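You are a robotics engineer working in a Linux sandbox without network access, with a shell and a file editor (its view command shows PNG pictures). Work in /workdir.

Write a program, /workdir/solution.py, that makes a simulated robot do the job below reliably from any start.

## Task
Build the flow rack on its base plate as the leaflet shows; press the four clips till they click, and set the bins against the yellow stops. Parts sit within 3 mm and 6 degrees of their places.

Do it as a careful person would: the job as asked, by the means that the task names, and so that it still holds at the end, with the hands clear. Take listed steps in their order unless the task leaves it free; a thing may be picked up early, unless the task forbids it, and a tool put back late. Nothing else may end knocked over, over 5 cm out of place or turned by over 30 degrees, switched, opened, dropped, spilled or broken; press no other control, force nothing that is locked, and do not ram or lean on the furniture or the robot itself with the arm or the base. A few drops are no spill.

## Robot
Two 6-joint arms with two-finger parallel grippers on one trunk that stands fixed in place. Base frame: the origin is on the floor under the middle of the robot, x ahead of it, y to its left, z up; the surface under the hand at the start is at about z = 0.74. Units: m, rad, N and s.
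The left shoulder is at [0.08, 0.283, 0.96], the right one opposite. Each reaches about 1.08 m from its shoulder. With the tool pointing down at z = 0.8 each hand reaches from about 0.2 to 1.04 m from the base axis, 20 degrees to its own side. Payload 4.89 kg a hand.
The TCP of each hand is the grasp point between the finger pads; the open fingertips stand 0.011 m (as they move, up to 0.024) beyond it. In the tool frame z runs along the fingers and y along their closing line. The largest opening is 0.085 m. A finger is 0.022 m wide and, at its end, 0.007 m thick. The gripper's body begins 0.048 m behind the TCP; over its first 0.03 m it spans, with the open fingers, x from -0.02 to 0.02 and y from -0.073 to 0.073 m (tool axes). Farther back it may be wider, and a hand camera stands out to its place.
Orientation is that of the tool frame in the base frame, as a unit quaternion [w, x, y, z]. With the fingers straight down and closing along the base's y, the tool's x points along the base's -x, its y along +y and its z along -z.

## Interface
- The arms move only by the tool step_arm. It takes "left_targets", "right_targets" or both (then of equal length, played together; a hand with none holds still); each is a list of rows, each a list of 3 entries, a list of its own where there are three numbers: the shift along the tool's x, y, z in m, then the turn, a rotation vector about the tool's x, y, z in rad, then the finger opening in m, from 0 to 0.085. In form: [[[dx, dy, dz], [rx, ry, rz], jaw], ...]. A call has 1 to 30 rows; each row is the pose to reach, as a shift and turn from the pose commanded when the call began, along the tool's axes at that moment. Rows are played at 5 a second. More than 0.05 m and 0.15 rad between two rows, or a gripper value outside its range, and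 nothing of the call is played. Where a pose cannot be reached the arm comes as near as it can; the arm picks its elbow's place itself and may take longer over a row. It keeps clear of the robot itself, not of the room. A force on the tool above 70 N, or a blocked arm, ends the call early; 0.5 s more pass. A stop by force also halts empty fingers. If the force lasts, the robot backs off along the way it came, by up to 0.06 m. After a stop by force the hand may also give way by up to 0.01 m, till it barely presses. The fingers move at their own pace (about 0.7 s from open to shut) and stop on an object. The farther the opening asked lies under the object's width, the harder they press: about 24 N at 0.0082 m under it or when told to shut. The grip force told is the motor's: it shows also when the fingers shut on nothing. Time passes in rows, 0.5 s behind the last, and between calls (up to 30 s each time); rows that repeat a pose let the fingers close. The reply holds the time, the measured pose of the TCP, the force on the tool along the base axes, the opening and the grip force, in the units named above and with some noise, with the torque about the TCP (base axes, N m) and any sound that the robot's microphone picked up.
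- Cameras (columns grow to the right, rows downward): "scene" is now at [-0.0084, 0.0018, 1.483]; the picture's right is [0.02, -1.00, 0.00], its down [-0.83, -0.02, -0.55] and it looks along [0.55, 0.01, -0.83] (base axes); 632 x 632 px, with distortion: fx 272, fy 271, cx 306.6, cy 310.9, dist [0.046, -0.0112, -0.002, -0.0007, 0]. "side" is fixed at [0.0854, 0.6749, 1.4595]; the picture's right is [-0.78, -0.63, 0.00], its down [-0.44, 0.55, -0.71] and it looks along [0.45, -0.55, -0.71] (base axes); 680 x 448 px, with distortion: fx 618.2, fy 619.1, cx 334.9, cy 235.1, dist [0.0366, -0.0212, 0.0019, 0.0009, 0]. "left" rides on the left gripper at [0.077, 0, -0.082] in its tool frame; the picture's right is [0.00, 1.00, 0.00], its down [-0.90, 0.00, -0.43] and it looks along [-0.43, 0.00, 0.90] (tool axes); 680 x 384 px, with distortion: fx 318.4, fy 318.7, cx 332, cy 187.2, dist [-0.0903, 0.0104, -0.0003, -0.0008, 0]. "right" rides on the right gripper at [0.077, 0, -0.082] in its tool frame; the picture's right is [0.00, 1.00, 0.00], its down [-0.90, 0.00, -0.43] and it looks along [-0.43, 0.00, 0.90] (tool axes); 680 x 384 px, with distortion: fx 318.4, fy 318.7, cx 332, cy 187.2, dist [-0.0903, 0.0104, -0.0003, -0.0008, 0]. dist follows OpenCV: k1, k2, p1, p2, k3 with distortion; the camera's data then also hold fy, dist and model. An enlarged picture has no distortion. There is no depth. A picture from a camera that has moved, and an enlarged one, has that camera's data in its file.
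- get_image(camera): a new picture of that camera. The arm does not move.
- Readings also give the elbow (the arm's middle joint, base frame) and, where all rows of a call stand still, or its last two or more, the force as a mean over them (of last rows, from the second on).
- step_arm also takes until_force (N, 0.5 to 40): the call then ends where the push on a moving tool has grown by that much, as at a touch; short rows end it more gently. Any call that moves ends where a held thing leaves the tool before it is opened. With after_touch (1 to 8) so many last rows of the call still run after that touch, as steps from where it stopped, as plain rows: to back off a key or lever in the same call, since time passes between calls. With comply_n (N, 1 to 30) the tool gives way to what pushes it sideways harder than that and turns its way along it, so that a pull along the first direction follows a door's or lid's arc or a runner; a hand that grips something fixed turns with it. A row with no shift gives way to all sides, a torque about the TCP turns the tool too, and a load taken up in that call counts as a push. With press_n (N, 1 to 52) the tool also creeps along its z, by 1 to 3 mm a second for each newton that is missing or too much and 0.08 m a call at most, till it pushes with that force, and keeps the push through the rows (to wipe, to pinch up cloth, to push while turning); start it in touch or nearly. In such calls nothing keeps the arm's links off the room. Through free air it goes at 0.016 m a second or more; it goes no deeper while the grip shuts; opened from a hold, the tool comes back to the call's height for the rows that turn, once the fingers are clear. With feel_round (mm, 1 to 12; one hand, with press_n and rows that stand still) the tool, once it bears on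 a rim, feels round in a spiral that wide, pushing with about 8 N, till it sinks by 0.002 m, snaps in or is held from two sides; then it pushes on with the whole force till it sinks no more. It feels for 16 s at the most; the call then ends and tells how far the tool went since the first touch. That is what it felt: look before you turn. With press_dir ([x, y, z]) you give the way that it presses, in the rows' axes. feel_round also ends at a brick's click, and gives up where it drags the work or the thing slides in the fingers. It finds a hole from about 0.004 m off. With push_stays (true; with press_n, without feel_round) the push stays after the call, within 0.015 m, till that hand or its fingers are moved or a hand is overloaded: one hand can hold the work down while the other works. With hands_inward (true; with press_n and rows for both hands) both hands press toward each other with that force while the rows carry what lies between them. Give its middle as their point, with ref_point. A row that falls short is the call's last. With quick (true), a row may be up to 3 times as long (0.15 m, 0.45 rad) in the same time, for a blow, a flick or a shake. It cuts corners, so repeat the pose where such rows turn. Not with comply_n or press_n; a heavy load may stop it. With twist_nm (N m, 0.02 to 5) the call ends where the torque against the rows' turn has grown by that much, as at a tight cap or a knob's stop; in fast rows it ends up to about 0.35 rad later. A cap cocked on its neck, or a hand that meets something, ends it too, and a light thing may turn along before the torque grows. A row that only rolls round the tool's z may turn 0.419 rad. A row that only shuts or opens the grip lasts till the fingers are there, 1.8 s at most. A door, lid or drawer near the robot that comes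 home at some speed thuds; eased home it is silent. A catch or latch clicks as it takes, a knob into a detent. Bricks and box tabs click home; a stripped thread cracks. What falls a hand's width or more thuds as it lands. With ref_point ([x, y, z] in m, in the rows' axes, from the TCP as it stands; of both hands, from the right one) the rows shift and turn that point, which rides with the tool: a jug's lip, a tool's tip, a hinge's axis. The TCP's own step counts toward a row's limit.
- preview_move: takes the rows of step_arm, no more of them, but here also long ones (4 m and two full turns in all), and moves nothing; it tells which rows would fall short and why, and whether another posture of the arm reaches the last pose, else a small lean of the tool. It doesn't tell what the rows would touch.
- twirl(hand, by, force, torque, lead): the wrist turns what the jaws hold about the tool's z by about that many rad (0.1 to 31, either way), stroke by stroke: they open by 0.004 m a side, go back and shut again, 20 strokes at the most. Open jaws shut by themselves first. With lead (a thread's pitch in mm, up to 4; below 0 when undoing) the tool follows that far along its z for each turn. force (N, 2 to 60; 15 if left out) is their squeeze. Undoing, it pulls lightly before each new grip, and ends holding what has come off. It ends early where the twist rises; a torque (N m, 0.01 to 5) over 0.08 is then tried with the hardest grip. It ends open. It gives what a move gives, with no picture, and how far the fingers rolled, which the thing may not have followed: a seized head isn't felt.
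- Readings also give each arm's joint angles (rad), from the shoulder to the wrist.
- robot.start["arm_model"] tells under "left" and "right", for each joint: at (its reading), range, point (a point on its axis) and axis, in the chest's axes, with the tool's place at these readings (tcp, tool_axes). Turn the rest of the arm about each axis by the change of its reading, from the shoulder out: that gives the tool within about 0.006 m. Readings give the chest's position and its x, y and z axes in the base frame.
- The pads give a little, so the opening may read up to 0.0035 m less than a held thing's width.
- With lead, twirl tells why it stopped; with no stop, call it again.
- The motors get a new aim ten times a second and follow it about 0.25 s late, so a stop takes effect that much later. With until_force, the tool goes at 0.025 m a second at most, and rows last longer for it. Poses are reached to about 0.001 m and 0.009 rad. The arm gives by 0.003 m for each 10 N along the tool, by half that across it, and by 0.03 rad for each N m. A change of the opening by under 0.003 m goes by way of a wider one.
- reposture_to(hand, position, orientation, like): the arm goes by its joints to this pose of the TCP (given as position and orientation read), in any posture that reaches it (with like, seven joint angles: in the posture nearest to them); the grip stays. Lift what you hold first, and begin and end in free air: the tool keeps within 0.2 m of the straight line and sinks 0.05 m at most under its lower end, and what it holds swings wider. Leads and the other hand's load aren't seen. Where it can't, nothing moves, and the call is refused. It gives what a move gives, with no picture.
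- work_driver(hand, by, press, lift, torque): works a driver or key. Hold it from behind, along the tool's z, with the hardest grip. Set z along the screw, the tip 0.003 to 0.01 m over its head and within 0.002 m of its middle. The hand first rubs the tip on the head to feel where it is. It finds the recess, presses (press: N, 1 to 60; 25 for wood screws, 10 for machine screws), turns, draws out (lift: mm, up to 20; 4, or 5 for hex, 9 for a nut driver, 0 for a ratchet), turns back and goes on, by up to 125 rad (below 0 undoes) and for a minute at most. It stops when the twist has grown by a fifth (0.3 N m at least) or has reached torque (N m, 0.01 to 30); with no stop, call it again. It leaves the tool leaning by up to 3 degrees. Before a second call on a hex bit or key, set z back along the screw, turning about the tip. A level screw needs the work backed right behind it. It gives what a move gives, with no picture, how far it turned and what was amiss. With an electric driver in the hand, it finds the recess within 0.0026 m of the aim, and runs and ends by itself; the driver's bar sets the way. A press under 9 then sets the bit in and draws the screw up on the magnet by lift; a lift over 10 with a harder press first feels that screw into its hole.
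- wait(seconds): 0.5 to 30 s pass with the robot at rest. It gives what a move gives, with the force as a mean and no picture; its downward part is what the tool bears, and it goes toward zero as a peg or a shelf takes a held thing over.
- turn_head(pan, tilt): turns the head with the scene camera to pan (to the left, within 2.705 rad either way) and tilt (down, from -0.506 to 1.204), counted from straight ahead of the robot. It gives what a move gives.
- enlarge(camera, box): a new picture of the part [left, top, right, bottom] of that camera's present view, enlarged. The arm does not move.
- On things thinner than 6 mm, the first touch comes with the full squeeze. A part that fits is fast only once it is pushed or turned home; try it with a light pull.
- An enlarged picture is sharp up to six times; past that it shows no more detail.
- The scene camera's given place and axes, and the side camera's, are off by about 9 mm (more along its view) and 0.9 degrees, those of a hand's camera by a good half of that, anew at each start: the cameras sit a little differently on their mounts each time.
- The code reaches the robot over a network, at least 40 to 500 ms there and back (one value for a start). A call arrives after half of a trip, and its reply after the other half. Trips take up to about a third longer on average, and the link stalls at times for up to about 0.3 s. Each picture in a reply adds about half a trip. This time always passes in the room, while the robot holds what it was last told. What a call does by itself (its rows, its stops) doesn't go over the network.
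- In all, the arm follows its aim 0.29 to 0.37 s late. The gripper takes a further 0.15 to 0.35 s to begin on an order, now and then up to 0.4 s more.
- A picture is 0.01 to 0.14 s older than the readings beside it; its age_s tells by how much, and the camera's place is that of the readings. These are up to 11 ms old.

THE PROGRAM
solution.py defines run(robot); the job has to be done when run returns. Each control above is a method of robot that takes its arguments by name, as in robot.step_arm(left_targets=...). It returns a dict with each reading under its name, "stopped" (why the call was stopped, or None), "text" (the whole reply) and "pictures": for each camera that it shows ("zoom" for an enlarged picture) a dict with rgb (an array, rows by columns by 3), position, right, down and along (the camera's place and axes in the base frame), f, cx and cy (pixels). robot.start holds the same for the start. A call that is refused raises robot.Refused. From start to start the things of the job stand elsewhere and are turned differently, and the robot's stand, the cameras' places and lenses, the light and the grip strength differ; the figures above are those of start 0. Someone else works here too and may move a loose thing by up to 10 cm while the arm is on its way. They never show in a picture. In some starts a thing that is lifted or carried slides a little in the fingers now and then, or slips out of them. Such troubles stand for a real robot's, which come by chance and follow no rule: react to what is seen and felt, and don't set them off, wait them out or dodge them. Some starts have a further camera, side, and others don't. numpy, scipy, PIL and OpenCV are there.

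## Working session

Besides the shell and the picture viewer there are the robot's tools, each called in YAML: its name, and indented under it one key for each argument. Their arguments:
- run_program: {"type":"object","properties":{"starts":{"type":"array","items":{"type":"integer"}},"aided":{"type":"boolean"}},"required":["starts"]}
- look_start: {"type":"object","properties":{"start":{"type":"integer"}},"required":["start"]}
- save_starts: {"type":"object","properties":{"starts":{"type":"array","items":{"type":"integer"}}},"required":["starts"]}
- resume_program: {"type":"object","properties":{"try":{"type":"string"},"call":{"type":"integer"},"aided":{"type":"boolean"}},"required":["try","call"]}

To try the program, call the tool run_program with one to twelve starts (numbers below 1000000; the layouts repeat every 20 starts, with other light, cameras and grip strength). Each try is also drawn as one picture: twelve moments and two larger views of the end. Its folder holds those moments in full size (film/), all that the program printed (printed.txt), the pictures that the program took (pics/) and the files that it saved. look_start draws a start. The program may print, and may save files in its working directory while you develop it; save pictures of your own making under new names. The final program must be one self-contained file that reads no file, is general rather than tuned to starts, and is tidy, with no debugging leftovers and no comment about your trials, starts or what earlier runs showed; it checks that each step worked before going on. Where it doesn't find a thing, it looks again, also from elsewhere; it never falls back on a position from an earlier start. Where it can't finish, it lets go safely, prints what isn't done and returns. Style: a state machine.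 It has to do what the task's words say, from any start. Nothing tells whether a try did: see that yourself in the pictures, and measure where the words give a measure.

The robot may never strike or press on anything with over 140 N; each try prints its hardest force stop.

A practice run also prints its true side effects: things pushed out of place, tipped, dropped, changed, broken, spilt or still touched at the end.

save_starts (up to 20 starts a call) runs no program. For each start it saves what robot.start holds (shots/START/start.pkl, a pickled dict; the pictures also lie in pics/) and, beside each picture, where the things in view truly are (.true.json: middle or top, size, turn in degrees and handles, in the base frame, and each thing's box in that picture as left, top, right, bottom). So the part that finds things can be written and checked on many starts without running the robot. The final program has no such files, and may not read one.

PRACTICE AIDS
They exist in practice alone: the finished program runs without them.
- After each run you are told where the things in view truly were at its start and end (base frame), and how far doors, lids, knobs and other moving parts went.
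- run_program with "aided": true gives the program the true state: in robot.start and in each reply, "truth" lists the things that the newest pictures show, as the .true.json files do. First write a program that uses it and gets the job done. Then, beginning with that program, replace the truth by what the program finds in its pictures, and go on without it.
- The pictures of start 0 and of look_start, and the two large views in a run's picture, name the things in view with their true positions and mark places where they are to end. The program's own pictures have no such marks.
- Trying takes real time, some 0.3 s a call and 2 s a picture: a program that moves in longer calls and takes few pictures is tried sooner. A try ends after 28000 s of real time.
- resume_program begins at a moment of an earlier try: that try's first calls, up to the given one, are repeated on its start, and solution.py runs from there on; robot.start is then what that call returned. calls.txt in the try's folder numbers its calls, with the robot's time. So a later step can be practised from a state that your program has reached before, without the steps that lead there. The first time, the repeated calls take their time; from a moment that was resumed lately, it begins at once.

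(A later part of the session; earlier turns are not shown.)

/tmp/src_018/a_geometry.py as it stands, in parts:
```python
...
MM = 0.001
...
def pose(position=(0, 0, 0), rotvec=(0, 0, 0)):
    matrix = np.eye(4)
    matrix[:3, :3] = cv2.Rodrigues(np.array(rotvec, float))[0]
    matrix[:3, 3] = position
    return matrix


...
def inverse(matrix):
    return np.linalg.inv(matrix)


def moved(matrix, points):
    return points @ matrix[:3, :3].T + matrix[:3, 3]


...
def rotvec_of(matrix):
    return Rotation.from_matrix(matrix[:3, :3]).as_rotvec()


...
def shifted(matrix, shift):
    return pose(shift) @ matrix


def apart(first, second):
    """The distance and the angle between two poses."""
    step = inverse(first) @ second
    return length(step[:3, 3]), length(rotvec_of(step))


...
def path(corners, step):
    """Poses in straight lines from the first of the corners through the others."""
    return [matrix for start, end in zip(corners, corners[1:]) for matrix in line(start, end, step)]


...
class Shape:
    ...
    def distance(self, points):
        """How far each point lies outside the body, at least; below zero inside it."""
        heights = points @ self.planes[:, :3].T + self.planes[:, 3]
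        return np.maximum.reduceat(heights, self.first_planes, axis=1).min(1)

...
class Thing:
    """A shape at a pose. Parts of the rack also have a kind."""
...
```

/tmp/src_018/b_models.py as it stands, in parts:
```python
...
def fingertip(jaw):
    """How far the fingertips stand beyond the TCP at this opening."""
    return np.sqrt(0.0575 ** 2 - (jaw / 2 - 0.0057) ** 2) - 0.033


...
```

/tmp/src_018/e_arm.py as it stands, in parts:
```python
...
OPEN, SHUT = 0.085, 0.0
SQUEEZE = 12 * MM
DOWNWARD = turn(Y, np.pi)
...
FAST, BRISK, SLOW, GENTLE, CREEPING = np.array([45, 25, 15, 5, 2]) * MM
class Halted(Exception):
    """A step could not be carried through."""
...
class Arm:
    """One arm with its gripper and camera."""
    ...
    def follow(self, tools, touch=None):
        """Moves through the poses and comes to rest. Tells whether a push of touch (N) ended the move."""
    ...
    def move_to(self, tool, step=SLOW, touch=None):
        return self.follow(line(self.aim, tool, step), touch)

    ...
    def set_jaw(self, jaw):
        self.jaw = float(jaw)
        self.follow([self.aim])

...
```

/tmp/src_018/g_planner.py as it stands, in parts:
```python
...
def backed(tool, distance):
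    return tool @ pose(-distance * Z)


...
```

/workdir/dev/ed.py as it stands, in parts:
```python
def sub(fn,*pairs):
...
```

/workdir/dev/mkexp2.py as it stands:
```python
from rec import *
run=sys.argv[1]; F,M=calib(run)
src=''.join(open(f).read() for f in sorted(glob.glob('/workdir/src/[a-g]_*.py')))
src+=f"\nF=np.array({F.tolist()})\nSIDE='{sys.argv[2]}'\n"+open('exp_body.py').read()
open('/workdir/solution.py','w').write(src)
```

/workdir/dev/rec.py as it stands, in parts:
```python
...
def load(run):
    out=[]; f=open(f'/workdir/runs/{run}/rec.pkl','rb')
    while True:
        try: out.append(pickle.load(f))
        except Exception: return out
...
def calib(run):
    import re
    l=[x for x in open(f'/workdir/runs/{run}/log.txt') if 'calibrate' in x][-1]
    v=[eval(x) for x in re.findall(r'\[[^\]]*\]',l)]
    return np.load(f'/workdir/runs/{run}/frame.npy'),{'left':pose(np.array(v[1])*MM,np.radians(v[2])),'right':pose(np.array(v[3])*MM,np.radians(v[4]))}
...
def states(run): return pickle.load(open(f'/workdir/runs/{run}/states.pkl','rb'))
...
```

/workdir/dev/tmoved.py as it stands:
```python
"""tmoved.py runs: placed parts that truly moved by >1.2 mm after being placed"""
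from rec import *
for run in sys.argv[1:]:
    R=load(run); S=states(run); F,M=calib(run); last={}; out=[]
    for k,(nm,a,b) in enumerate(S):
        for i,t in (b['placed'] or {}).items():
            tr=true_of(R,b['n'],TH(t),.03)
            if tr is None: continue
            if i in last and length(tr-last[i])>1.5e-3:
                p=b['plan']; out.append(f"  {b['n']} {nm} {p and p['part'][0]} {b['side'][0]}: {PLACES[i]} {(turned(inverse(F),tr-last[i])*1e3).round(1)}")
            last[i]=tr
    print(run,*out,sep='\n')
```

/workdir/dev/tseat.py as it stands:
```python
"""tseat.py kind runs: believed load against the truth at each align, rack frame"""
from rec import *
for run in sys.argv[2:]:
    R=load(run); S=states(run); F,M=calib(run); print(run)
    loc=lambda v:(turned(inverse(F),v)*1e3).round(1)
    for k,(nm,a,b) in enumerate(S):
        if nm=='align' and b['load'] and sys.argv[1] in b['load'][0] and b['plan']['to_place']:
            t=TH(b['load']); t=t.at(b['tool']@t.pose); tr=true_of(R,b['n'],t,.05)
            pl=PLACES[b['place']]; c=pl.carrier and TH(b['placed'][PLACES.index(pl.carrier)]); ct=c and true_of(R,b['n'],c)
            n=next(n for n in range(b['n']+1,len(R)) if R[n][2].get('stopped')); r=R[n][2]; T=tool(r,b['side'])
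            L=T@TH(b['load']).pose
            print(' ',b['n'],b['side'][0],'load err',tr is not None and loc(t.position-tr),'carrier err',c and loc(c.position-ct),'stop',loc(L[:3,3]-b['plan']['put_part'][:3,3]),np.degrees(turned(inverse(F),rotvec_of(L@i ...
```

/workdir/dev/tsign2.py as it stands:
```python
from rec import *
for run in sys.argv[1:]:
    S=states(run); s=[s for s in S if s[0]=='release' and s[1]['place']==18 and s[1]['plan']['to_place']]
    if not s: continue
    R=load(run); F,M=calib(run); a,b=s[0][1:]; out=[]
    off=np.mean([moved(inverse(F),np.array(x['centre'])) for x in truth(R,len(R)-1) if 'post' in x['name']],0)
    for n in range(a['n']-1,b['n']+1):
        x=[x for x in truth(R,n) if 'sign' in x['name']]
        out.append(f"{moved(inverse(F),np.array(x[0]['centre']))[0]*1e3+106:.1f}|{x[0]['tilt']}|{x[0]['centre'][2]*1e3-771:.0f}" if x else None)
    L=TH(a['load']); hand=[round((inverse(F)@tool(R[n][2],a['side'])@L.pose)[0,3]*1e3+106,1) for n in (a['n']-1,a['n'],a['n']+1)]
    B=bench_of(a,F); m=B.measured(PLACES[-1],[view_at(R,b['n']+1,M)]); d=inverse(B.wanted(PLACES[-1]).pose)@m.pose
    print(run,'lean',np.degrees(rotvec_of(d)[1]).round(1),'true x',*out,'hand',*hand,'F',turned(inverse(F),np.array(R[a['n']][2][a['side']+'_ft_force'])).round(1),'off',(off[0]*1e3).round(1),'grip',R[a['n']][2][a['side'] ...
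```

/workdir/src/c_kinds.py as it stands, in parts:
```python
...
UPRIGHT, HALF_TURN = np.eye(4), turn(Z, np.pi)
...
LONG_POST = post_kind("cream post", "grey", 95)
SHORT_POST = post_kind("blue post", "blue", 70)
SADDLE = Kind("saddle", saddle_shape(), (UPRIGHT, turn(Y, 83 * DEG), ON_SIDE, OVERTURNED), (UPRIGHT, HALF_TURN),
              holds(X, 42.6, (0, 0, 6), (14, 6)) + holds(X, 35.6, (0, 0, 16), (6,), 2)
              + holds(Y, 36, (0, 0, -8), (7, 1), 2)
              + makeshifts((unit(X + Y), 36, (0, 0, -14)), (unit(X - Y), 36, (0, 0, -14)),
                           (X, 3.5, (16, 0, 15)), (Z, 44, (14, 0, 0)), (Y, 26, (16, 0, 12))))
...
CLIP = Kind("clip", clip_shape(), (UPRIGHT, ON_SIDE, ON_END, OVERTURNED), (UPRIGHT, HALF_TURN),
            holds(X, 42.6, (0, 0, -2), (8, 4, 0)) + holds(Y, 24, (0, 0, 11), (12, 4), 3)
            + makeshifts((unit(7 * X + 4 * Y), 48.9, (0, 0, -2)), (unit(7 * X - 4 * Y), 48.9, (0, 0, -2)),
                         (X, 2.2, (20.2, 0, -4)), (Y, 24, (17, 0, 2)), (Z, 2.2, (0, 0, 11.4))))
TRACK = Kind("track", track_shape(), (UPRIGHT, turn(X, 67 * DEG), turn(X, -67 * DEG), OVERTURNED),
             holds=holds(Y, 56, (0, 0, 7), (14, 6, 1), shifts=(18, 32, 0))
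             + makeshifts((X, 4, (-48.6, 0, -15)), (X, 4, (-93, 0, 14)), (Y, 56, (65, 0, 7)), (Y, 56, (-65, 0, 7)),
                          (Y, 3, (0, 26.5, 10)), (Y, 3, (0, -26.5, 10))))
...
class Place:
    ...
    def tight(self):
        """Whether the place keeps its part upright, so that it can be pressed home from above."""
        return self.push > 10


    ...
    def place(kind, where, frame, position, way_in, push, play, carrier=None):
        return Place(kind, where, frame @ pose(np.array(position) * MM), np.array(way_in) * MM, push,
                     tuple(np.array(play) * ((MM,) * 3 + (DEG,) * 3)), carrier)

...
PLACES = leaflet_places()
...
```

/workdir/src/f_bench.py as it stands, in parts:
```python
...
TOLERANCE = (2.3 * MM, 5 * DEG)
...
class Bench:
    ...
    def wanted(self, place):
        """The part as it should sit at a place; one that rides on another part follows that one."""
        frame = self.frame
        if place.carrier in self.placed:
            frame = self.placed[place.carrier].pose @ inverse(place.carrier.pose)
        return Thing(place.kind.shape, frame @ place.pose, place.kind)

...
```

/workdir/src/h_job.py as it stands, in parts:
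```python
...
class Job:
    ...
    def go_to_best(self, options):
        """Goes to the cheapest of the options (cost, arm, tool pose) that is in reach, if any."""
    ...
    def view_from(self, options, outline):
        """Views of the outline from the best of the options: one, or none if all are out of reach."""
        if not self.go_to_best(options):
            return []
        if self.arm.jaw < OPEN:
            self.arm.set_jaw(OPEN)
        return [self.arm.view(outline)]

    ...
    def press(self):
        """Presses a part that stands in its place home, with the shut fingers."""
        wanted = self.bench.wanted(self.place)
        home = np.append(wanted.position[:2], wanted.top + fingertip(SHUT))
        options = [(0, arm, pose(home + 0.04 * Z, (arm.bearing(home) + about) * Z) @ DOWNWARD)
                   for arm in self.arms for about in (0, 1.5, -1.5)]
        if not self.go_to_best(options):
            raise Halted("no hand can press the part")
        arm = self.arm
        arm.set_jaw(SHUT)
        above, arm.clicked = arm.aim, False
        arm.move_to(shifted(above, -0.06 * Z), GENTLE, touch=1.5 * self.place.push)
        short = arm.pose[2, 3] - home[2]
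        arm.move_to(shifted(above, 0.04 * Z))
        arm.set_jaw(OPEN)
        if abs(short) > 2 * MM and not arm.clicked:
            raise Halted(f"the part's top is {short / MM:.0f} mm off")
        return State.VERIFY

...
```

```bash
cd /workdir; cat src/a_geometry.py
```

```text
"""Builds the flow rack on its base plate, in the leaflet's order.

Every part has a small solid model. The models are fitted to the edges in the cameras' pictures to
find the parts, to see how they sit in the fingers and to check them once they are placed. The same
models keep the hands clear of everything else. A state machine (class Job) runs the work.

Lengths are in metres unless multiplied by MM. A pose is a 4 x 4 matrix. The rack's frame has its
origin on the table between the four sockets, x toward the tall posts and z up.
"""
import itertools
from collections import Counter
from contextlib import suppress
from dataclasses import dataclass, replace
from enum import Enum, auto
from functools import cached_property, lru_cache

import cv2
import numpy as np
from scipy.ndimage import maximum_filter1d
from scipy.optimize import least_squares
from scipy.spatial import ConvexHull
from scipy.spatial.transform import Rotation

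MM = 0.001
DEG = np.pi / 180
X, Y, Z = np.eye(3)


# ---------------------------------------------------------------------------------------- geometry

def pose(position=(0, 0, 0), rotvec=(0, 0, 0)):
    matrix = np.eye(4)
    matrix[:3, :3] = cv2.Rodrigues(np.array(rotvec, float))[0]
    matrix[:3, 3] = position
    return matrix


def turn(axis, angle):
    return pose(rotvec=axis * angle)


def turn_onto(start, end):
    """The shortest turn from one direction to another."""
    return turn(unit(np.cross(start, end)), np.arccos(np.clip(unit(start) @ unit(end), -1, 1)))


def inverse(matrix):
    return np.linalg.inv(matrix)


def moved(matrix, points):
    return points @ matrix[:3, :3].T + matrix[:3, 3]


def turned(matrix, vectors):
    return vectors @ matrix[:3, :3].T


def rotvec_of(matrix):
    return Rotation.from_matrix(matrix[:3, :3]).as_rotvec()


def length(vectors):
    return np.linalg.norm(vectors, axis=-1)


def unit(vectors):
    return vectors / np.maximum(length(vectors), 1e-12)[..., None]


def nudged(matrix, change, axes=np.eye(4)):
    """The pose shifted by change[:3] and turned about its own origin by change[3:], in given axes."""
    result = pose(rotvec=turned(axes, change[3:])) @ matrix
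    result[:3, 3] = matrix[:3, 3] + turned(axes, change[:3])
    return result


def shifted(matrix, shift):
    return pose(shift) @ matrix


def apart(first, second):
    """The distance and the angle between two poses."""
    step = inverse(first) @ second
    return length(step[:3, 3]), length(rotvec_of(step))


def wrapped(angle):
    return (angle + np.pi) % (2 * np.pi) - np.pi


def heading_of(matrix):
    return np.arctan2(-matrix[0, 1], matrix[1, 1])


def change_between(start, end):
    return np.append(end[:3, 3] - start[:3, 3], rotvec_of(end @ inverse(start)))


def line(start, end, step):
    """Poses along the straight way from start to end, no more than step apart."""
    change = change_between(start, end)
    count = int(max(length(change[:3]) / step, length(change[3:]) / 0.14)) + 1
    return [nudged(start, change * (k + 1) / count) for k in range(count)]


def path(corners, step):
    """Poses in straight lines from the first of the corners through the others."""
    return [matrix for start, end in zip(corners, corners[1:]) for matrix in line(start, end, step)]


def thinned(indices, count):
    """At most count of the indices, evenly spread."""
    if len(indices) <= count:
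        return indices
    return indices[np.linspace(0, len(indices) - 1, count).astype(int)]


def all_round(count):
    """Directions spread evenly all round."""
    z, angles = np.linspace(-1, 1, count + 2)[1:-1], 2.399963 * np.arange(count)
    return np.column_stack([np.sqrt(1 - z ** 2) * np.cos(angles), np.sqrt(1 - z ** 2) * np.sin(angles), z])


def box(x, y, z):
    """Corners of a box, from its spans in mm."""
    return np.array(list(itertools.product(x, y, z))) * MM


def prism(outline, half_width):
    """Corners of an outline in x and z (mm), drawn out along y."""
    return np.array([(x, y, z) for x, z in outline for y in (-half_width, half_width)]) * MM


def lathed(outline, sides=24):
    """Corners of a round body about z, from pairs of radius and z in mm."""
    angles = np.arange(sides) * 2 * np.pi / sides
    return np.array([(r * np.cos(a), r * np.sin(a), z) for r, z in outline for a in angles]) * MM


class Shape:
    """A rigid body made of convex solids, each given as its colour and its corners."""

    def __init__(self, solids, spacing=2 * MM):
        self.solids = solids
        self.spacing = spacing
        self.hulls = [ConvexHull(corners) for _, corners in solids]
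        planes = [np.unique(hull.equations.round(6), axis=0) for hull in self.hulls]
        self.planes = np.concatenate(planes)
        self.first_planes = np.cumsum([0] + [len(p) for p in planes[:-1]])
        self.corners = np.concatenate([corners for _, corners in solids])
        self.low, self.high = self.corners.min(0), self.corners.max(0)
        self.radius = length(self.corners).max()

    def distance(self, points):
        """How far each point lies outside the body, at least; below zero inside it."""
        heights = points @ self.planes[:, :3].T + self.planes[:, 3]
        return np.maximum.reduceat(heights, self.first_planes, axis=1).min(1)

    def hides(self, points, eye, swell):
        """Whether the body, grown by swell, lies between each point and the eye."""
        heights = points @ self.planes[:, :3].T + self.planes[:, 3] - swell
        rates = (eye - points) @ self.planes[:, :3].T + 1e-12
        crossing = -heights / rates
        enters = np.maximum.reduceat(np.where(rates < 0, crossing, 0), self.first_planes, axis=1)
        leaves = np.minimum.reduceat(np.where(rates > 0, crossing, 1), self.first_planes, axis=1)
        return (enters < leaves).any(1)

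    @cached_property
    def edges(self):
        """Points along the outer edges: places, directions and the normals of the two faces."""
        samples = []
        for hull in self.hulls:
            for face, neighbours in enumerate(hull.neighbors):
                for corner, other in enumerate(neighbours):
                    first, second = hull.equations[[face, other], :3]
                    if other < face or first @ second > 0.9999:
                        continue
                    a, b = hull.points[np.delete(hull.simplices[face], corner)]
                    count = int(round(length(b - a) / self.spacing))
                    samples += [(a + (b - a) * (k + 0.5) / count, unit(b - a), first, second)
                                for k in range(count)]
        points, directions, first, second = map(np.array, zip(*samples))
        bare = np.ones(len(points), bool)
        for normal, other in ((first, second), (second, first)):
            onward = unit(other - normal * np.sum(normal * other, 1, keepdims=True))
            bare &= self.distance(points + 0.5 * MM * onward) > 0.02 * MM
        return points[bare], directions[bare], first[bare], second[bare]

    @cached_property
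    def skin(self):
        """Points spread over the outer faces: places, normals and colours."""
        points, normals, colours = [], [], []
        for (colour, _), hull in zip(self.solids, self.hulls):
            a, b, c = hull.points[hull.simplices].transpose(1, 0, 2)
            areas = np.cumsum(length(np.cross(b - a, c - a)) / 2)
            count = int(areas[-1] / (1.5 * self.spacing) ** 2) + 1
            faces = np.searchsorted(areas, (np.arange(count) + 0.5) * areas[-1] / count)
            shares = np.outer(np.arange(1, count + 1), (0.7548777, 0.5698403)) % 1
            shares = np.where(shares.sum(1, keepdims=True) > 1, 1 - shares, shares)
            points.append(a[faces] + shares[:, :1] * (b - a)[faces] + shares[:, 1:] * (c - a)[faces])
            normals.append(hull.equations[faces, :3])
            colours += [colour] * count
        points, normals = np.concatenate(points), np.concatenate(normals)
        bare = self.distance(points + 0.2 * MM * normals) > 0
        return points[bare], normals[bare], np.array(colours)[bare]

    @cached_property
    def probes(self):
        """The points that stand for the body when its room is checked."""
        return np.concatenate([self.skin[0], self.edges[0][::2], self.corners])


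@dataclass(eq=False)
class Thing:
    """A shape at a pose. Parts of the rack also have a kind."""
    shape: Shape
    pose: np.ndarray
    kind: "Kind" = None
    score: float = 0.0

    @property
    def position(self):
        return self.pose[:3, 3]

    @property
    def corners(self):
        return moved(self.pose, self.shape.corners)

    @property
    def bottom(self):
        return self.corners[:, 2].min()

    @property
    def top(self):
        return self.corners[:, 2].max()

    def at(self, new_pose):
        return Thing(self.shape, new_pose, self.kind)

    def standing_on(self, height):
        return self.at(shifted(self.pose, (height - self.bottom) * Z))

    def hides(self, points, eye, swell):
        to_local = inverse(self.pose)
        return self.shape.hides(moved(to_local, points), moved(to_local, eye), swell)

    @cached_property
    def bounds(self):
        return self.corners.min(0), self.corners.max(0)

    def clearance(self, others, enough):
        """The least gap to the other things, counted up to enough."""
        gap = enough
        for other in others:
            reach = max(gap, 0)
            if max(*(other.bounds[0] - self.bounds[1]), *(self.bounds[0] - other.bounds[1])) > reach:
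                continue
            points = moved(inverse(other.pose) @ self.pose, self.shape.probes)
            near = ((points > other.shape.low - reach) & (points < other.shape.high + reach)).all(1)
            if near.any():
                gap = min(gap, other.shape.distance(points[near]).min())
        return gap
```

```bash
cd /workdir/dev; cat > t_tmp.py <<'E'
from rec import *
for run in sys.argv[1:]:
    R=load(run); S=states(run); F,M=calib(run); out=[]
    for nm,a,b in S:
        if nm=='press':
            n=next((n for n in range(a['n']+1,b['n']+1) if R[n][2].get('stopped')),None)
            pl=PLACES[a['place']]; w=Thing(pl.kind.shape,F@pl.pose)
            out.append(f"{pl.kind.name[:3]}{(R[n][2][b['side']+'_position'][2]-fingertip(0)-w.top)*1e3:.1f}" if n else 'none')
    print(run,*out[:14])
E
OMP_NUM_THREADS=1 python3 t_tmp.py $(cd ../runs; ls -d 022_*); cp t_tmp.py tpress.py
cat > /tmp/e.py <<'E'
import sys; sys.path.insert(0,'/workdir/dev')
from ed import sub
sub('c_kinds.py','''        return self.push > 10
''','''        return self.kind in (LONG_POST, SHORT_POST, SADDLE, CLIP)
''')
sub('a_geometry.py','''    @cached_property
    def probes(self):''','''    @cached_property
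    def crown(self):
        """The height of the body's top right above its origin."""
        heights = np.arange(self.low[2], self.high[2], 0.1 * MM)
        return heights[self.distance(np.outer(heights, Z)) <= 0].max()

    @cached_property
    def probes(self):''')
sub('h_job.py',('''        wanted = self.bench.wanted(self.place)
        home = np''','''        if not self.go_to_best(options):
            raise Halted("no hand can press'''),'''        wanted = self.bench.wanted(self.place)
        home = shifted(wanted.pose, (wanted.shape.crown + fingertip(SHUT)) * Z)
        options = [(0, arm, shifted(home, 0.05 * Z) @ twin @ DOWNWARD)
                   for arm in self.arms for twin in (UPRIGHT, HALF_TURN)]
''','''shifted(above, -0.06 * Z), GENTLE, touch=1.5 * self.place.push)
        short = arm.pose[2, 3] - home[2]
        arm.move_to(shifted(above, 0.04 * Z))''','''shifted(above, -0.07 * Z), GENTLE, touch=1.5 * self.place.push)
        short = (arm.pose - home)[2, 3]
        arm.move_to(shifted(above, 0.04 * Z))''','if abs(short) > 2 * MM and not arm.clicked','if abs(short) > TOLERANCE[0] and not arm.clicked')
E
python3 /tmp/e.py; cd ..; ./build.sh dev -1; cd dev; python3 -c "
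from lib import *
print([round(k.shape.crown*1e3,1) for k in (LONG_POST,SADDLE,CLIP)])"
```

```text
022_start56 cre0.3 cre0.3 blu0.1 blu0.1 none none none none none none none none none none
022_start57 cre0.8 cre0.7 blu0.8 blu0.7 none none none none none none none none none none
022_start59 cre-0.1 cre0.0 blu0.2 blu0.3 none none none none none none none none none none
022_start62 cre0.5 cre0.3 blu0.3 blu0.4 none none none none none none none none none none
2357 solution.py
[np.float64(47.4), np.float64(2.0), np.float64(12.4)]
```

run_program:
  starts: [56,57,59]
  aided: true

```text
start 56: the program ran to its end; ended at 1084 s after 515 calls; force stops 0; side effects: none; picture: runs/023_start56/film.png
truly, at the start (base frame, m): long cream post middle [0.563, 0.045, 0.787], turned 123.0 degrees; black pipe saddle middle [0.522, 0.079, 0.762], turned -38.0 degrees; long cream post middle [0.73, -0.101, 0.787], turned -151.0 degrees; black pipe saddle middle [0.622, -0.135, 0.762], turned 77.0 degrees; short blue post middle [0.365, 0.133, 0.775], turned -40.0 degrees; black pipe saddle middle [0.507, -0.004, 0.762], turned -31.0 degrees; short blue post middle [0.691, -0.052, 0.775], turned -49.0 degrees; black pipe saddle middle [0.692, -0.184, 0.762], turned -40.0 degrees; grey pipe rail middle [0.612, 0.216, 0.76], turned 45.0 degrees; grey pipe rail middle [0.839, -0.01, 0.76], turned 45.0 degrees; white glide track middle [0.577, 0.273, 0.759], turned -45.0 degrees; small red bin middle [0.456, 0.172, 0.761], turned 31.0 degrees; white glide track middle [0.904, -0.083, 0.759], turned -65.0 degrees; small yellow bin middle [0.809, -0.208, 0.761], turned 61.0 degrees; green sign middle [0.563, -0.059, 0.766], turned -45.0 degrees; steel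 pipe clip middle [0.611, 0.026, 0.753], turned -42.0 degrees
truly, at the end (base frame, m): long cream post middle [0.719, 0.216, 0.795], turned 141.0 degrees; black pipe saddle middle [0.839, 0.096, 0.845], turned -45.0 degrees; long cream post middle [0.839, 0.096, 0.795], turned -127.0 degrees; black pipe saddle middle [0.627, 0.125, 0.82], turned 135.0 degrees; short blue post middle [0.627, 0.124, 0.783], turned -30.0 degrees; black pipe saddle middle [0.719, 0.216, 0.845], turned -45.0 degrees; short blue post middle [0.747, 0.004, 0.783], turned -39.0 degrees; black pipe saddle middle [0.747, 0.005, 0.82], turned -45.0 degrees; grey pipe rail middle [0.779, 0.155, 0.861], turned 135.0 degrees; grey pipe rail middle [0.688, 0.064, 0.836], turned 135.0 degrees; white glide track middle [0.704, 0.134, 0.862], turned -45.0 degrees; small red bin middle [0.665, 0.095, 0.876], turned -45.0 degrees; white glide track middle [0.756, 0.082, 0.862], turned -45.0 degrees; small yellow bin middle [0.717, 0.043, 0.876], turned -45.0 degrees; green sign middle [0.657, 0.034, 0.771], turned 135.0 degrees; steel pipe clip middle [0.747, 0.005, 0.841], turned -45.0 degrees
saddle (back right), grasp: the fingers closed to 31 mm
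The flow rack is built.

start 57: the program ran to its end; ended at 1380 s after 613 calls; force stops 0; side effects: none; picture: runs/023_start57/film.png
truly, at the start (base frame, m): long cream post middle [0.274, -0.108, 0.787], turned 170.0 degrees; black pipe saddle middle [0.262, 0.104, 0.762], turned -179.0 degrees; long cream post middle [0.341, -0.115, 0.787], turned 20.0 degrees; black pipe saddle middle [0.251, -0.275, 0.762], turned -122.0 degrees; short blue post middle [0.386, 0.251, 0.775], turned -13.0 degrees; black pipe saddle middle [0.251, 0.18, 0.762], turned -87.0 degrees; short blue post middle [0.22, -0.044, 0.775], turned -60.0 degrees; black pipe saddle middle [0.225, -0.167, 0.762], turned 116.0 degrees; grey pipe rail middle [0.486, 0.17, 0.76], turned 0.0 degrees; grey pipe rail middle [0.496, -0.029, 0.762], turned 106.0 degrees; white glide track middle [0.515, 0.242, 0.759], turned -91.0 degrees; small red bin middle [0.333, 0.15, 0.761], turned -170.0 degrees; white glide track middle [0.495, -0.24, 0.759], turned -93.0 degrees; small yellow bin middle [0.341, -0.208, 0.761], turned 0.0 degrees; green sign middle [0.256, 0.01, 0.766], turned -90.0 degrees; steel pipe clip middle [0.354, 0.046, 0.753], turned 24.0 degrees
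truly, at the end (base frame, m): long cream post middle [0.561, -0.075, 0.795], turned -169.0 degrees; black pipe saddle middle [0.561, 0.095, 0.845], turned 90.0 degrees; long cream post middle [0.561, 0.095, 0.795], turned 55.0 degrees; black pipe saddle middle [0.432, -0.075, 0.82], turned -90.0 degrees; short blue post middle [0.431, 0.095, 0.783], turned -42.0 degrees; black pipe saddle middle [0.561, -0.075, 0.845], turned -90.0 degrees; short blue post middle [0.431, -0.075, 0.783], turned -69.0 degrees; black pipe saddle middle [0.432, 0.095, 0.82], turned 90.0 degrees; grey pipe rail middle [0.432, 0.009, 0.836], turned 90.0 degrees; grey pipe rail middle [0.561, 0.01, 0.861], turned 90.0 degrees; white glide track middle [0.494, -0.027, 0.862], turned -90.0 degrees; small red bin middle [0.438, 0.046, 0.876], turned -90.0 degrees; white glide track middle [0.493, 0.046, 0.862], turned -90.0 degrees; small yellow bin middle [0.438, -0.027, 0.876], turned -90.0 degrees; green sign middle [0.39, 0.01, 0.771], turned 90.0 degrees; steel pipe clip middle [0.561, 0.095, 0.866], turned -90.0 degrees
saddle (back right), grasp: the fingers closed to 30 mm
track (left): not seen in its place
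track (right): not seen in its place
track (left): not seen in its place
track (right): not seen in its place
sign (front slot): not seen in its place
The flow rack is built.

start 59: the program ran to its end; ended at 995 s after 463 calls; force stops 0; side effects: none; picture: runs/023_start59/film.png
truly, at the start (base frame, m): long cream post middle [0.423, 0.065, 0.787], turned -34.0 degrees; black pipe saddle middle [0.373, -0.031, 0.762], turned -37.0 degrees; long cream post middle [0.592, -0.079, 0.787], turned 61.0 degrees; black pipe saddle middle [0.499, -0.159, 0.762], turned 46.0 degrees; short blue post middle [0.452, 0.004, 0.775], turned -46.0 degrees; black pipe saddle middle [0.33, 0.023, 0.762], turned -55.0 degrees; short blue post middle [0.561, -0.141, 0.775], turned -48.0 degrees; black pipe saddle middle [0.605, -0.254, 0.762], turned -111.0 degrees; grey pipe rail middle [0.506, 0.181, 0.76], turned 45.0 degrees; grey pipe rail middle [0.629, 0.075, 0.762], turned 10.0 degrees; white glide track middle [0.465, 0.274, 0.759], turned -48.0 degrees; small red bin middle [0.357, 0.141, 0.761], turned 43.0 degrees; white glide track middle [0.81, -0.066, 0.759], turned 177.0 degrees; small yellow bin middle [0.648, -0.159, 0.761], turned 57.0 degrees; green sign middle [0.457, -0.095, 0.766], turned -45.0 degrees; steel pipe clip middle [0.492, -0.029, 0.753], turned 120.0 degrees
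truly, at the end (base frame, m): long cream post middle [0.612, 0.181, 0.795], turned -18.0 degrees; black pipe saddle middle [0.613, 0.181, 0.845], turned -45.0 degrees; long cream post middle [0.733, 0.061, 0.795], turned 84.0 degrees; black pipe saddle middle [0.641, -0.031, 0.82], turned -45.0 degrees; short blue post middle [0.641, -0.031, 0.783], turned -36.0 degrees; black pipe saddle middle [0.733, 0.061, 0.845], turned -45.0 degrees; short blue post middle [0.52, 0.089, 0.783], turned -28.0 degrees; black pipe saddle middle [0.521, 0.089, 0.82], turned 135.0 degrees; grey pipe rail middle [0.581, 0.029, 0.836], turned 135.0 degrees; grey pipe rail middle [0.673, 0.121, 0.861], turned -45.0 degrees; white glide track middle [0.599, 0.099, 0.862], turned -45.0 degrees; small red bin middle [0.561, 0.059, 0.876], turned -45.0 degrees; white glide track middle [0.651, 0.047, 0.862], turned -45.0 degrees; small yellow bin middle [0.611, 0.008, 0.876], turned -46.0 degrees; green sign middle [0.55, -0.001, 0.771], turned 135.0 degrees; steel pipe clip middle [0.733, 0.061, 0.866], turned 135.0 degrees
The flow rack is built.
```

```bash
cd /workdir/dev; export OMP_NUM_THREADS=1; R=$(cd ../runs; ls -d 023_*); python3 tpress.py $R; python3 tmoved.py $R; python3 tseat.py track $R | cut -c1-140; python3 tsign2.py $R;  grep -h "choose   track\|choose   sign" ../runs/023_*/log.txt | sed 's/  */ /g' | cut -c1-150; grep -h -B3 -A4 "closed to" ../runs/023_start5[67]/log.txt | sed 's/  */ /g' | cut -c1-170
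```

```text
023_start56 cre-0.6 cre-0.6 blu-0.6 blu-0.5 sad-20.7 sad-20.7 sad-20.6 sad-20.7 cli-0.5 cli-0.4 cli-0.7 cli-0.7
023_start57 cre-0.3 cre-0.2 blu-0.5 blu-0.4 sad-20.4 sad-20.3 sad-20.5 sad-20.2 cli-0.4 cli-0.3 cli-0.5 cli-0.3
023_start59 cre0.0 cre0.3 blu0.2 blu0.2 sad-19.8 sad-19.8 sad-19.8 sad-19.6 cli0.1 cli0.0 cli0.2 cli0.2
023_start56
023_start57
  412 release track r: track (left) [0. 4. 0.]
  435 seat track r: saddle (back left) [ 2. -0.  0.]
  435 seat track r: rail (back) [ 3. -0.  0.]
  435 seat track r: clip (back left) [ 3. -0.  0.]
  437 release track r: saddle (back left) [-2.  0.  0.]
  437 release track r: rail (back) [-3.  0.  0.]
  437 release track r: clip (back left) [-3.  0.  0.]
  437 release track r: track (right) [-2. -4.  0.]
  445 verify track r: track (left) [-1. -3.  0.]
  460 release track r: track (left) [0. 3. 0.]
  471 verify track l: track (right) [1. 3. 0.]
  487 release track l: track (right) [ 1. -3.  0.]
  500 verify track r: track (left) [-0. -4.  0.]
  516 verify track r: track (right) [-1.  3.  0.]
  602 verify sign l: sign (front slot) [ 2. -0.  0.]
023_start59
023_start56
  427 r load err [0.  0.2 0.5] carrier err None stop [0.6 0.4 0.3] [-0.1 -0.   0.2] F [-1.  0.  2.] release
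  443 r load err [-0.5 -0.   0.9] carrier err None stop [ 0.2 -0.3  0.1] [ 0.1  0.  -0.1] F [-0.  0.  2.] release
023_start57
  392 r load err [ 0.3 -0.3  0.6] carrier err None stop [ 0.2 -0.1  0.5] [-0.1 -0.3 -0. ] F [-1. -0.  0.] release
  408 r load err [-0.2 -0.2 -0. ] carrier err None stop [0.2 0.4 0.1] [-0.1 -0.   0.1] F [-0. -0.  1.] release
  433 r load err [-1.2  0.4 -0.6] carrier err None stop [0.8 0.7 0.5] [ 0.1 -0.3  0.1] F [-2. -0.  2.] release
  456 r load err [ 0.5 -0.6  1.3] carrier err None stop [ 0.3 -0.1  1.2] [ 0.3  0.  -0.3] F [-1. -0.  1.] release
  483 l load err [ 0.1  0.3 -0.1] carrier err None stop [ 0.4 -1.   0.5] [-0.2  0.  -0.1] F [-0. -0.  2.] release
  511 r load err [ 0.2 -0.2  0.7] carrier err None stop [0.2 0.1 0.6] [-0.  -0.1 -0.1] F [-0. -1.  1.] release
023_start59
  378 r load err [ 0.5  0.  -0.8] carrier err None stop [0.7 0.1 0.1] [-0.1  0.1  0.3] F [-0. -1.  0.] release
  395 r load err [-0.2 -0.3 -0.9] carrier err None stop [0.6 0.2 0.2] [ 0.1  0.  -0.2] F [-1.  0.  2.] release
023_start56 lean -3.8 true x 0.7|1|18 -0.0|1|0 -1.4|3|0 -1.4|3|0 hand -0.3 -0.1 -0.1 F [-0.6  0.5  0.3] off 0.0 grip 28.9
023_start57 lean -5.2 true x -0.6|0|17 -0.6|0|0 -2.6|6|0 -2.6|6|0 hand -0.5 -0.5 -0.1 F [-0.3 -0.6  1.2] off -0.6 grip 34.0
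023_start59 lean -4.8 true x -0.1|0|17 -0.1|0|0 -2.2|5|0 -2.2|5|0 hand -0.1 -0.1 0.1 F [-0.6  0.8  0. ] off -0.4 grip 19.5
#416 881+0 c0.3 choose track (left) right track at [576.4, 272.9, 759.3] -> track (left) h0.0 w56 tilt 0/11 gap 6.0/6.0
#432 910+0 c0.3 choose track (right) right track at [903.7, -83.1, 759.3] -> track (right) h0.0 w56 tilt 0/11 gap 6.0/1.9
#483 1006+0 c0.3 choose sign (front slot) right sign at [563.2, -59.3, 766.3] -> sign (front slot) h0.0 w70 tilt 30/30 gap 6.0/6.0
#381 835+0 c0.4 choose track (left) right track at [496.0, -240.3, 758.9] -> track (left) h0.0 w56 tilt 0/11 gap 6.0/6.0
#397 865+0 c0.4 choose track (right) right track at [515.9, 241.7, 758.9] -> track (right) h0.0 w56 tilt 0/11 gap 6.0/1.9
#421 908+0 c0.5 choose track (left) right track at [494.1, 50.6, 862.0] -> track (left) h0.0 w56 tilt 4/4 gap 3.5/1.9
#445 970+0 c0.3 choose track (right) right track at [493.8, -29.7, 862.7] -> track (right) h0.0 w56 tilt 4/4 gap 3.5/1.9
#471 1037+0 c0.3 choose track (left) left track at [494.1, 49.6, 862.0] -> track (left) h0.0 w56 tilt 4/4 gap 3.5/1.9
#500 1114+0 c0.5 choose track (right) right track at [494.2, -30.0, 862.1] -> track (right) h0.0 w56 tilt 4/4 gap 3.5/1.9
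#550 1225+0 c0.4 choose sign (front slot) right sign at [256.5, 9.7, 765.9] -> sign (front slot) h0.0 w70 tilt 30/30 gap 6.0/6.0
#586 1313+0 c0.4 choose sign (front slot) left sign at [388.8, 9.5, 770.4] -> sign (front slot) h1.5 w70 tilt 50/45 gap 6.0/6.0
#367 795+0 c0.4 choose track (left) right track at [464.7, 274.6, 758.5] -> track (left) h0.0 w56 tilt 0/11 gap 6.0/6.0
#383 824+0 c0.5 choose track (right) right track at [810.5, -66.0, 758.5] -> track (right) h0.0 w56 tilt 0/11 gap 6.0/1.9
#435 930+0 c0.4 choose sign (front slot) right sign at [457.1, -94.4, 765.5] -> sign (front slot) h0.0 w70 tilt 30/30 gap 6.0/6.0
#168 363+0 c0.2 verify >CHOOSE s0.86 [0.2, -0.4, 0.0] [0.0, 0.0, 0.3]
#169 363+0 c0.5 choose saddle (back right) left saddle at [522.3, 78.6, 762.3] -> saddle (back right) h0.0 w43 tilt 0/0 gap 6.0/6.0
#171 363+5 c0.1 approach s0.74->0.81 [-0.4, 0.4, 0.0]
#174 368+8 c0.0 grasp >!!Halted: the fingers closed to 31 mm w30.9
#177 376+3 c0.0 recover 
#187 examine saddle s0.69 OK s0.81 [575.8, 51.1, 762.3] up [-0.0, 0.0, 1.0]
#179 379+27 c6.5 search >CHOOSE lack [] 
#194 406+0 c0.7 choose saddle (back right) left saddle at [575.8, 51.1, 762.3] -> saddle (back right) h0.0 w43 tilt 0/0 gap 6.0/6.0
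--
#164 365+0 c0.2 verify >CHOOSE s0.79 [0.6, 0.3, 0.0] [0.0, 0.0, 0.2]
#165 365+0 c1.0 choose saddle (back right) left saddle at [251.9, 179.8, 761.9] -> saddle (back right) h0.0 w43 tilt 0/0 gap 6.0/6.0
#167 365+6 c0.1 approach s0.69->0.79 [-0.3, 0.2, 0.0]
#170 371+9 c0.0 grasp >!!Halted: the fingers closed to 30 mm w30.3
#173 380+3 c0.0 recover 
#183 examine saddle s0.78 OK s0.80 [290.9, 229.8, 761.9] up [0.0, 0.0, 1.0]
#175 383+34 c6.4 search >CHOOSE lack [] 
#190 416+0 c1.0 choose saddle (back right) left saddle at [290.9, 229.8, 761.9] -> saddle (back right) h0.0 w43 tilt 0/0 gap 6.0/6.0
```

```bash
cd /workdir/dev; export OMP_NUM_THREADS=1; python3 tsign2.py $(cd ../runs; ls -d 018_*); cat tsign2.py; cat ../runs/016_start22/printed.txt ../runs/017_start22/printed.txt; python3 rec.py 023_start57 560 570 | cut -c1-170; python3 rec.py 023_start57 408 412 | cut -c1-170
```

```text
018_start41 lean -3.8 true x 0.5|0|16 -0.2|0|0 -0.9|3|0 -0.9|3|0 hand 0.4 0.6 0.1 F [ 1.1 -0.3  1.5] off 0.6 grip 37.7
018_start43 lean -0.8 true x -0.7|0|17 -0.7|0|0 -0.7|1|0 -0.7|1|0 hand -0.9 -0.6 -0.9 F [ 2.7 -3.3  1. ] off 0.0 grip 22.8
018_start48 lean -0.2 true x -0.3|0|16 0.4|0|0 -0.3|0|0 -0.3|0|0 hand -0.2 -0.1 -0.1 F [ 0.2 -0.5  1.3] off 0.1 grip 19.5
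018_start51 lean 12.8 true x -0.3|0|16 0.4|0|0 -0.3|1|0 -0.3|1|0 hand -0.1 -0.2 -0.3 F [-1.2  0.5  0.7] off -0.3 grip 31.9
018_start52 lean -7.8 true x -0.9|1|17 0.1|1|0 -0.9|2|0 -0.9|2|0 hand -0.7 -0.0 -0.8 F [0.7 0.5 0.9] off 0.1 grip 30.0
018_start53 lean 0.2 true x 0.8|0|17 0.1|0|0 -0.6|0|0 -0.6|0|0 hand 0.6 -0.0 0.1 F [ 0.6 -0.3  0.9] off -0.2 grip 39.8
018_start54 lean -0.0 true x -0.4|0|13 0.3|0|0 0.3|0|0 0.3|0|0 hand -0.7 -0.1 0.6 F [1.  0.7 1.3] off 0.2 grip 24.0
018_start55 lean -0.0 true x -0.3|0|16 0.4|0|0 0.4|0|0 0.4|0|0 hand -0.8 -0.4 -0.2 F [-1.2 -0.1  0.7] off 0.2 grip 31.7
from rec import *
for run in sys.argv[1:]:
    S=states(run); s=[s for s in S if s[0]=='release' and s[1]['place']==18 and s[1]['plan']['to_place']]
    if not s: continue
    R=load(run); F,M=calib(run); a,b=s[0][1:]; out=[]
    off=np.mean([moved(inverse(F),np.array(x['centre'])) for x in truth(R,len(R)-1) if 'post' in x['name']],0)
    for n in range(a['n']-1,b['n']+1):
        x=[x for x in truth(R,n) if 'sign' in x['name']]
        out.append(f"{moved(inverse(F),np.array(x[0]['centre']))[0]*1e3+106:.1f}|{x[0]['tilt']}|{x[0]['centre'][2]*1e3-771:.0f}" if x else None)
    L=TH(a['load']); hand=[round((inverse(F)@tool(R[n][2],a['side'])@L.pose)[0,3]*1e3+106,1) for n in (a['n']-1,a['n'],a['n']+1)]
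    B=bench_of(a,F); m=B.measured(PLACES[-1],[view_at(R,b['n']+1,M)]); d=inverse(B.wanted(PLACES[-1]).pose)@m.pose
    print(run,'lean',np.degrees(rotvec_of(d)[1]).round(1),'true x',*out,'hand',*hand,'F',turned(inverse(F),np.array(R[a['n']][2][a['side']+'_ft_force'])).round(1),'off',(off[0]*1e3).round(1),'grip',R[a['n']][2][a['side']+'_gripper_force'])

0 0p0:1>2 0p2:1>1 0p0:0>5 0p0:1>5 0p1:0>-5 0p-0:0>0
1 0p0:-4>-4 1p-0:-2>-3 0p-0:0>0 0p-0:1>-2 1p-1:0>0 0p0:0>1
2 0p-0:0>0 0p0:0>-3 0p-0:0>0 0p1:1>2 0p-0:0>0 0p0:0>4
3 1p-1:2>-3 0p-1:2>-2 0p-0:-3>-3 0p1:-2>-2 0p0:-3>-6 0p-1:3>-6
4 0p1:1>0 0p1:1>0 0p-0:0>1 0p0:0>0 0p-0:1>0 0p-0:1>2
0 1>0 pp1>3 1>2 1>3 0>0 0>4 p-5>-6 0>2 1>0 0>2 1>0 0>5
1 p0>3 1>0 0>0 1>0 0>0 0>0 2>0 0>0 1>-2 p1>2 1>0 1>0
2 0>6 0>1 0>1 0>-5 0>0 0>0 p0>5 0>0 0>3 p1>4 0>0 0>0
3 -1>-2 0>0 1>0 1>1 0>2 0>2 0>0 pp1>2 1>0 1>3 0>4 0>-2
560 preview_move every row is in reach
561 t1249 r 18 rows [  -5.6    2.9 -109.6] j58  -> [319.5  13.  873.4] F [-0.2  0.7  0.7] w70.3  
562 t1253 r 17 rows [ 12.6 -42.2  35.6] j58  -> [366.4  10.3 841. ] F [ 0.2 -0.1 -0.4] w70.3  
563 enlarge {'camera': 'right', 'box': [206, 229, 500, 324]}
564 t1257 r 12 rows [-1.6  0.1 42.9] j58 {'until_force': 5} -> [385.9   9.5 803.3] F [ 0.2  0.2 -0.1] w70.3  
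565 t1260 r 20 rows [-17.5   0.   30.4] j58 {'until_force': 11} -> [385.9   9.9 786.4] F [-0.3 -0.6  1.2] w70.3 stopped in row 13 (right hand): the force on the tool chan
566 t1267 r 20 rows [0. 0. 0.] j82  -> [386.2   9.8 786.4] F [ 0.3 -0.3  0.1] w82.1  
567 t1270 r 9 rows [   0.    0. -100.] j82  -> [336.8   9.4 873. ] F [ 0.9 -0.1 -0.2] w82.1  
568 enlarge {'camera': 'right', 'box': [251, 131, 433, 204]}
569 preview_move every row is in reach
570 t1276 r 26 rows [127.5 -17.2 -58.5] j82  -> [416.6  26.5 986.4] F [ 0.3 -0.1 -1.1] w82.1  
408 enlarge {'camera': 'right', 'box': [191, 0, 534, 384]}
409 t887 r 7 rows [ 3.6 -0.3 19.8] j44 {'until_force': 5} -> [469.9 -26.4 894.4] F [-0.3 -0.6 -0.5] w56.2  
410 t890 r 23 rows [ 0.   0.  41.3] j44 {'until_force': 6} -> [474.4 -26.2 871.6] F [-0.2 -0.5  1.4] w56.2 stopped in row 15 (right hand): the force on the tool changed b
411 t892 r 3 rows [0. 0. 0.] j60  -> [474.4 -26.2 871.7] F [ 0.8 -0.1  0.7] w60.2  
412 t895 r 9 rows [   0.    0. -100.] j60  -> [455.1 -26.9 969.4] F [-0.8 -0.3  0.2] w60.2  
```

```bash
cd /workdir/dev; cat > exp_body.py <<'E'
def run(robot):
    arm=Arm(robot,SIDE); arm.jaw=.044
    L,Rr=[F@p.pose for p in PLACES if p.kind is TRACK]
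    def ys():
        return np.sort([moved(inverse(F),np.array(x['centre']))[1]*1e3 for x in arm.reply['truth'] if 'track' in x['name']])
    robot.get_image(camera=SIDE); arm.set_jaw(.0598)
    H=inverse(Rr)@arm.pose; H=pose((H[0,3],0,0),rotvec_of(H).round(1).clip(-1,1)*np.pi)
    if abs(rotvec_of(inverse(Rr@H)@arm.pose)).max()>.1: H=pose((H[0,3],0,0))@min((DOWNWARD,HALF_TURN@DOWNWARD),key=lambda D:apart(Rr@D,arm.pose)[1])
    at=lambda P,y,tipz,w: P@pose((0,y*MM,tipz*MM+fingertip(w)))@H
    arm.move_to(backed(arm.aim,.04))
    def nudge(P,s):
        arm.jaw=.03; arm.move_to(at(P,s*21,35,.03)); arm.move_to(at(P,s*21,7,.03),GENTLE); arm.move_to(at(P,s*13,7,.03),CREEPING/2)
        arm.follow(path([arm.aim,at(P,s*21,7,.03),at(P,s*21,35,.03)],SLOW))
    res={}
    for rep in range(4):
        for name,tip,steps in (('deep2',-7,(.054,.0598)),('mid',1,(.0598,)),('d1',6,(.0598,)),('d1w',6,(.063,)),('top',9,(.063,)),('wall',4.5,(.015,))):
            y=ys()
            if y[1]>37.4: nudge(L,1); res.setdefault('nudged',[]).append(round(ys()[1],1))
            w,off=(.003,-26.5) if name=='wall' else (.056,0)
            arm.jaw=.015 if off else .0598; dy=y[0]+36.5
            arm.move_to(at(Rr,off+dy,35,w)); arm.set_jaw(arm.jaw); arm.move_to(at(Rr,off+dy,tip,w),GENTLE,touch=5); arm.set_jaw(max(w-SQUEEZE,0))
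            arm.move_to(at(Rr,off,tip+30,w)); tr=min((x for x in arm.reply['truth'] if 'track' in x['name']),key=lambda x:-x['centre'][2])
            up=f"{tr['centre'][2]*1e3-862:.0f}/{tr['tilt']}"
            arm.move_to(at(Rr,off,tip+8,w),GENTLE,touch=5); arm.move_to(at(Rr,off,tip-15,w),CREEPING,touch=6)
            y0=ys()
            for j in steps: arm.set_jaw(j)
            y1=ys(); arm.move_to(backed(arm.aim,.045)); y2=ys()
            res.setdefault(name,[]).append(f"{up} g{y0[1]-y0[0]-56:.0f} {(y1-y0).round().astype(int)}{(y2-y1).round().astype(int)}")
    for v in res: print(v,*res[v],sep=' | ')
E
OMP_NUM_THREADS=1 python3 mkexp2.py 023_start57 right
```

```text
(no output)
```

resume_program:
  try: "023_start57"
  call: 410
  aided: true

```text
start 57: the program ran to its end; ended at 1367 s after 239 calls; force stops 0; side effects: none; picture: runs/024_start57/film.png
truly, at the start (base frame, m): long cream post middle [0.274, -0.108, 0.787], turned 170.0 degrees; black pipe saddle middle [0.262, 0.104, 0.762], turned -179.0 degrees; long cream post middle [0.341, -0.115, 0.787], turned 20.0 degrees; black pipe saddle middle [0.251, -0.275, 0.762], turned -122.0 degrees; short blue post middle [0.386, 0.251, 0.775], turned -13.0 degrees; black pipe saddle middle [0.251, 0.18, 0.762], turned -87.0 degrees; short blue post middle [0.22, -0.044, 0.775], turned -60.0 degrees; black pipe saddle middle [0.225, -0.167, 0.762], turned 116.0 degrees; grey pipe rail middle [0.486, 0.17, 0.76], turned 0.0 degrees; grey pipe rail middle [0.496, -0.029, 0.762], turned 106.0 degrees; white glide track middle [0.515, 0.242, 0.759], turned -91.0 degrees; small red bin middle [0.333, 0.15, 0.761], turned -170.0 degrees; white glide track middle [0.495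, -0.24, 0.759], turned -93.0 degrees; small yellow bin middle [0.341, -0.208, 0.761], turned 0.0 degrees; green sign middle [0.256, 0.01, 0.766], turned -90.0 degrees; steel pipe clip middle [0.354, 0.046, 0.753], turned 24.0 degrees
truly, at the end (base frame, m): long cream post middle [0.561, -0.075, 0.795], turned -170.0 degrees; black pipe saddle middle [0.561, 0.095, 0.845], turned 90.0 degrees; long cream post middle [0.561, 0.095, 0.795], turned 56.0 degrees; black pipe saddle middle [0.432, -0.075, 0.82], turned -90.0 degrees; short blue post middle [0.431, 0.095, 0.783], turned -42.0 degrees; black pipe saddle middle [0.561, -0.075, 0.845], turned -90.0 degrees; short blue post middle [0.431, -0.075, 0.783], turned -68.0 degrees; black pipe saddle middle [0.432, 0.095, 0.82], turned 90.0 degrees; grey pipe rail middle [0.432, 0.009, 0.836], turned 90.0 degrees; grey pipe rail middle [0.562, 0.011, 0.861], turned 90.0 degrees; white glide track middle [0.494, -0.027, 0.862], turned -90.0 degrees; small red bin middle [0.333, 0.15, 0.761], turned -170.0 degrees; white glide track middle [0.494, 0.047, 0.862], turned -90.0 degrees; small yellow bin middle [0.341, -0.208, 0.761], turned 0.0 degrees; green sign middle [0.256, 0.01, 0.766], turned -90.0 degrees; steel pipe clip middle [0.561, 0.095, 0.866], turned -90.0 degrees
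nudged | 37.1 | 37.1 | 37.1 | 36.1
deep2 | 29/11 g17 [0 3][0 0] | 30/11 g17 [0 0][0 0] | 29/11 g18 [0 3][0 0] | 30/11 g18 [0 1][0 0]
mid | 29/11 g17 [0 0][0 0] | 29/11 g18 [0 0][0 0] | 29/11 g18 [0 0][0 0] | 30/11 g17 [0 0][0 0]
d1 | 29/10 g18 [0 0][0 0] | 29/11 g18 [0 0][0 0] | 30/11 g17 [0 0][0 0] | 29/11 g18 [0 0][0 0]
d1w | 29/11 g18 [0 0][0 0] | 28/11 g18 [0 0][0 0] | 30/11 g17 [0 0][0 0] | 29/11 g17 [0 0][0 0]
top | 29/11 g18 [0 0][0 0] | 30/11 g18 [0 0][0 0] | 29/11 g18 [0 0][0 0] | 29/11 g18 [0 0][0 0]
wall | 30/11 g17 [0 0][0 0] | 29/11 g17 [0 0][0 0] | 30/11 g18 [0 0][0 0] | 30/11 g18 [0 0][0 0]
```

```bash
cd /workdir/dev; python3 - <<'E'
s=open('exp_body.py').read()
i=s.index("    for rep in range(4):")
s=s[:i]+'''    for tip in (-11,-7,-3,1,4,6,9):
        if ys()[1]>37.4: nudge(L,1)
        y=ys(); arm.jaw=.03
        arm.move_to(at(Rr,0,35,.03)); arm.set_jaw(.016)
        arm.move_to(at(Rr,20,35,.016)); arm.move_to(at(Rr,20,max(tip,4.5),.016),GENTLE,touch=5)
        if tip<4:
            arm.move_to(at(Rr,20,35,.016)); arm.jaw=.07; arm.move_to(at(Rr,-6.5,35,.07)); arm.set_jaw(.07); arm.move_to(at(Rr,-6.5,tip,.07),GENTLE,touch=5)
        w=arm.jaw; y0=-6.5 if tip<4 else 20
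        for k in np.arange(0,11,.5):
            arm.move_to(at(Rr,y0+k,max(tip,4.5) if tip>=4 else tip,w),CREEPING)
            if ys()[1]-y[1]>1.5: break
        pad=(inverse(F)@arm.pose)[1,3]*1e3+arm.width*500
        print('depth',15-tip,'thickness',round(ys()[1]-28-pad,1),ys().round(1))
        arm.move_to(at(Rr,y0,max(tip,4.5) if tip>=4 else tip,w)); arm.move_to(backed(arm.aim,.045))
'''
open('exp_body.py','w').write(s)
E
OMP_NUM_THREADS=1 python3 mkexp2.py 023_start57 right
```

```text
(no output)
```

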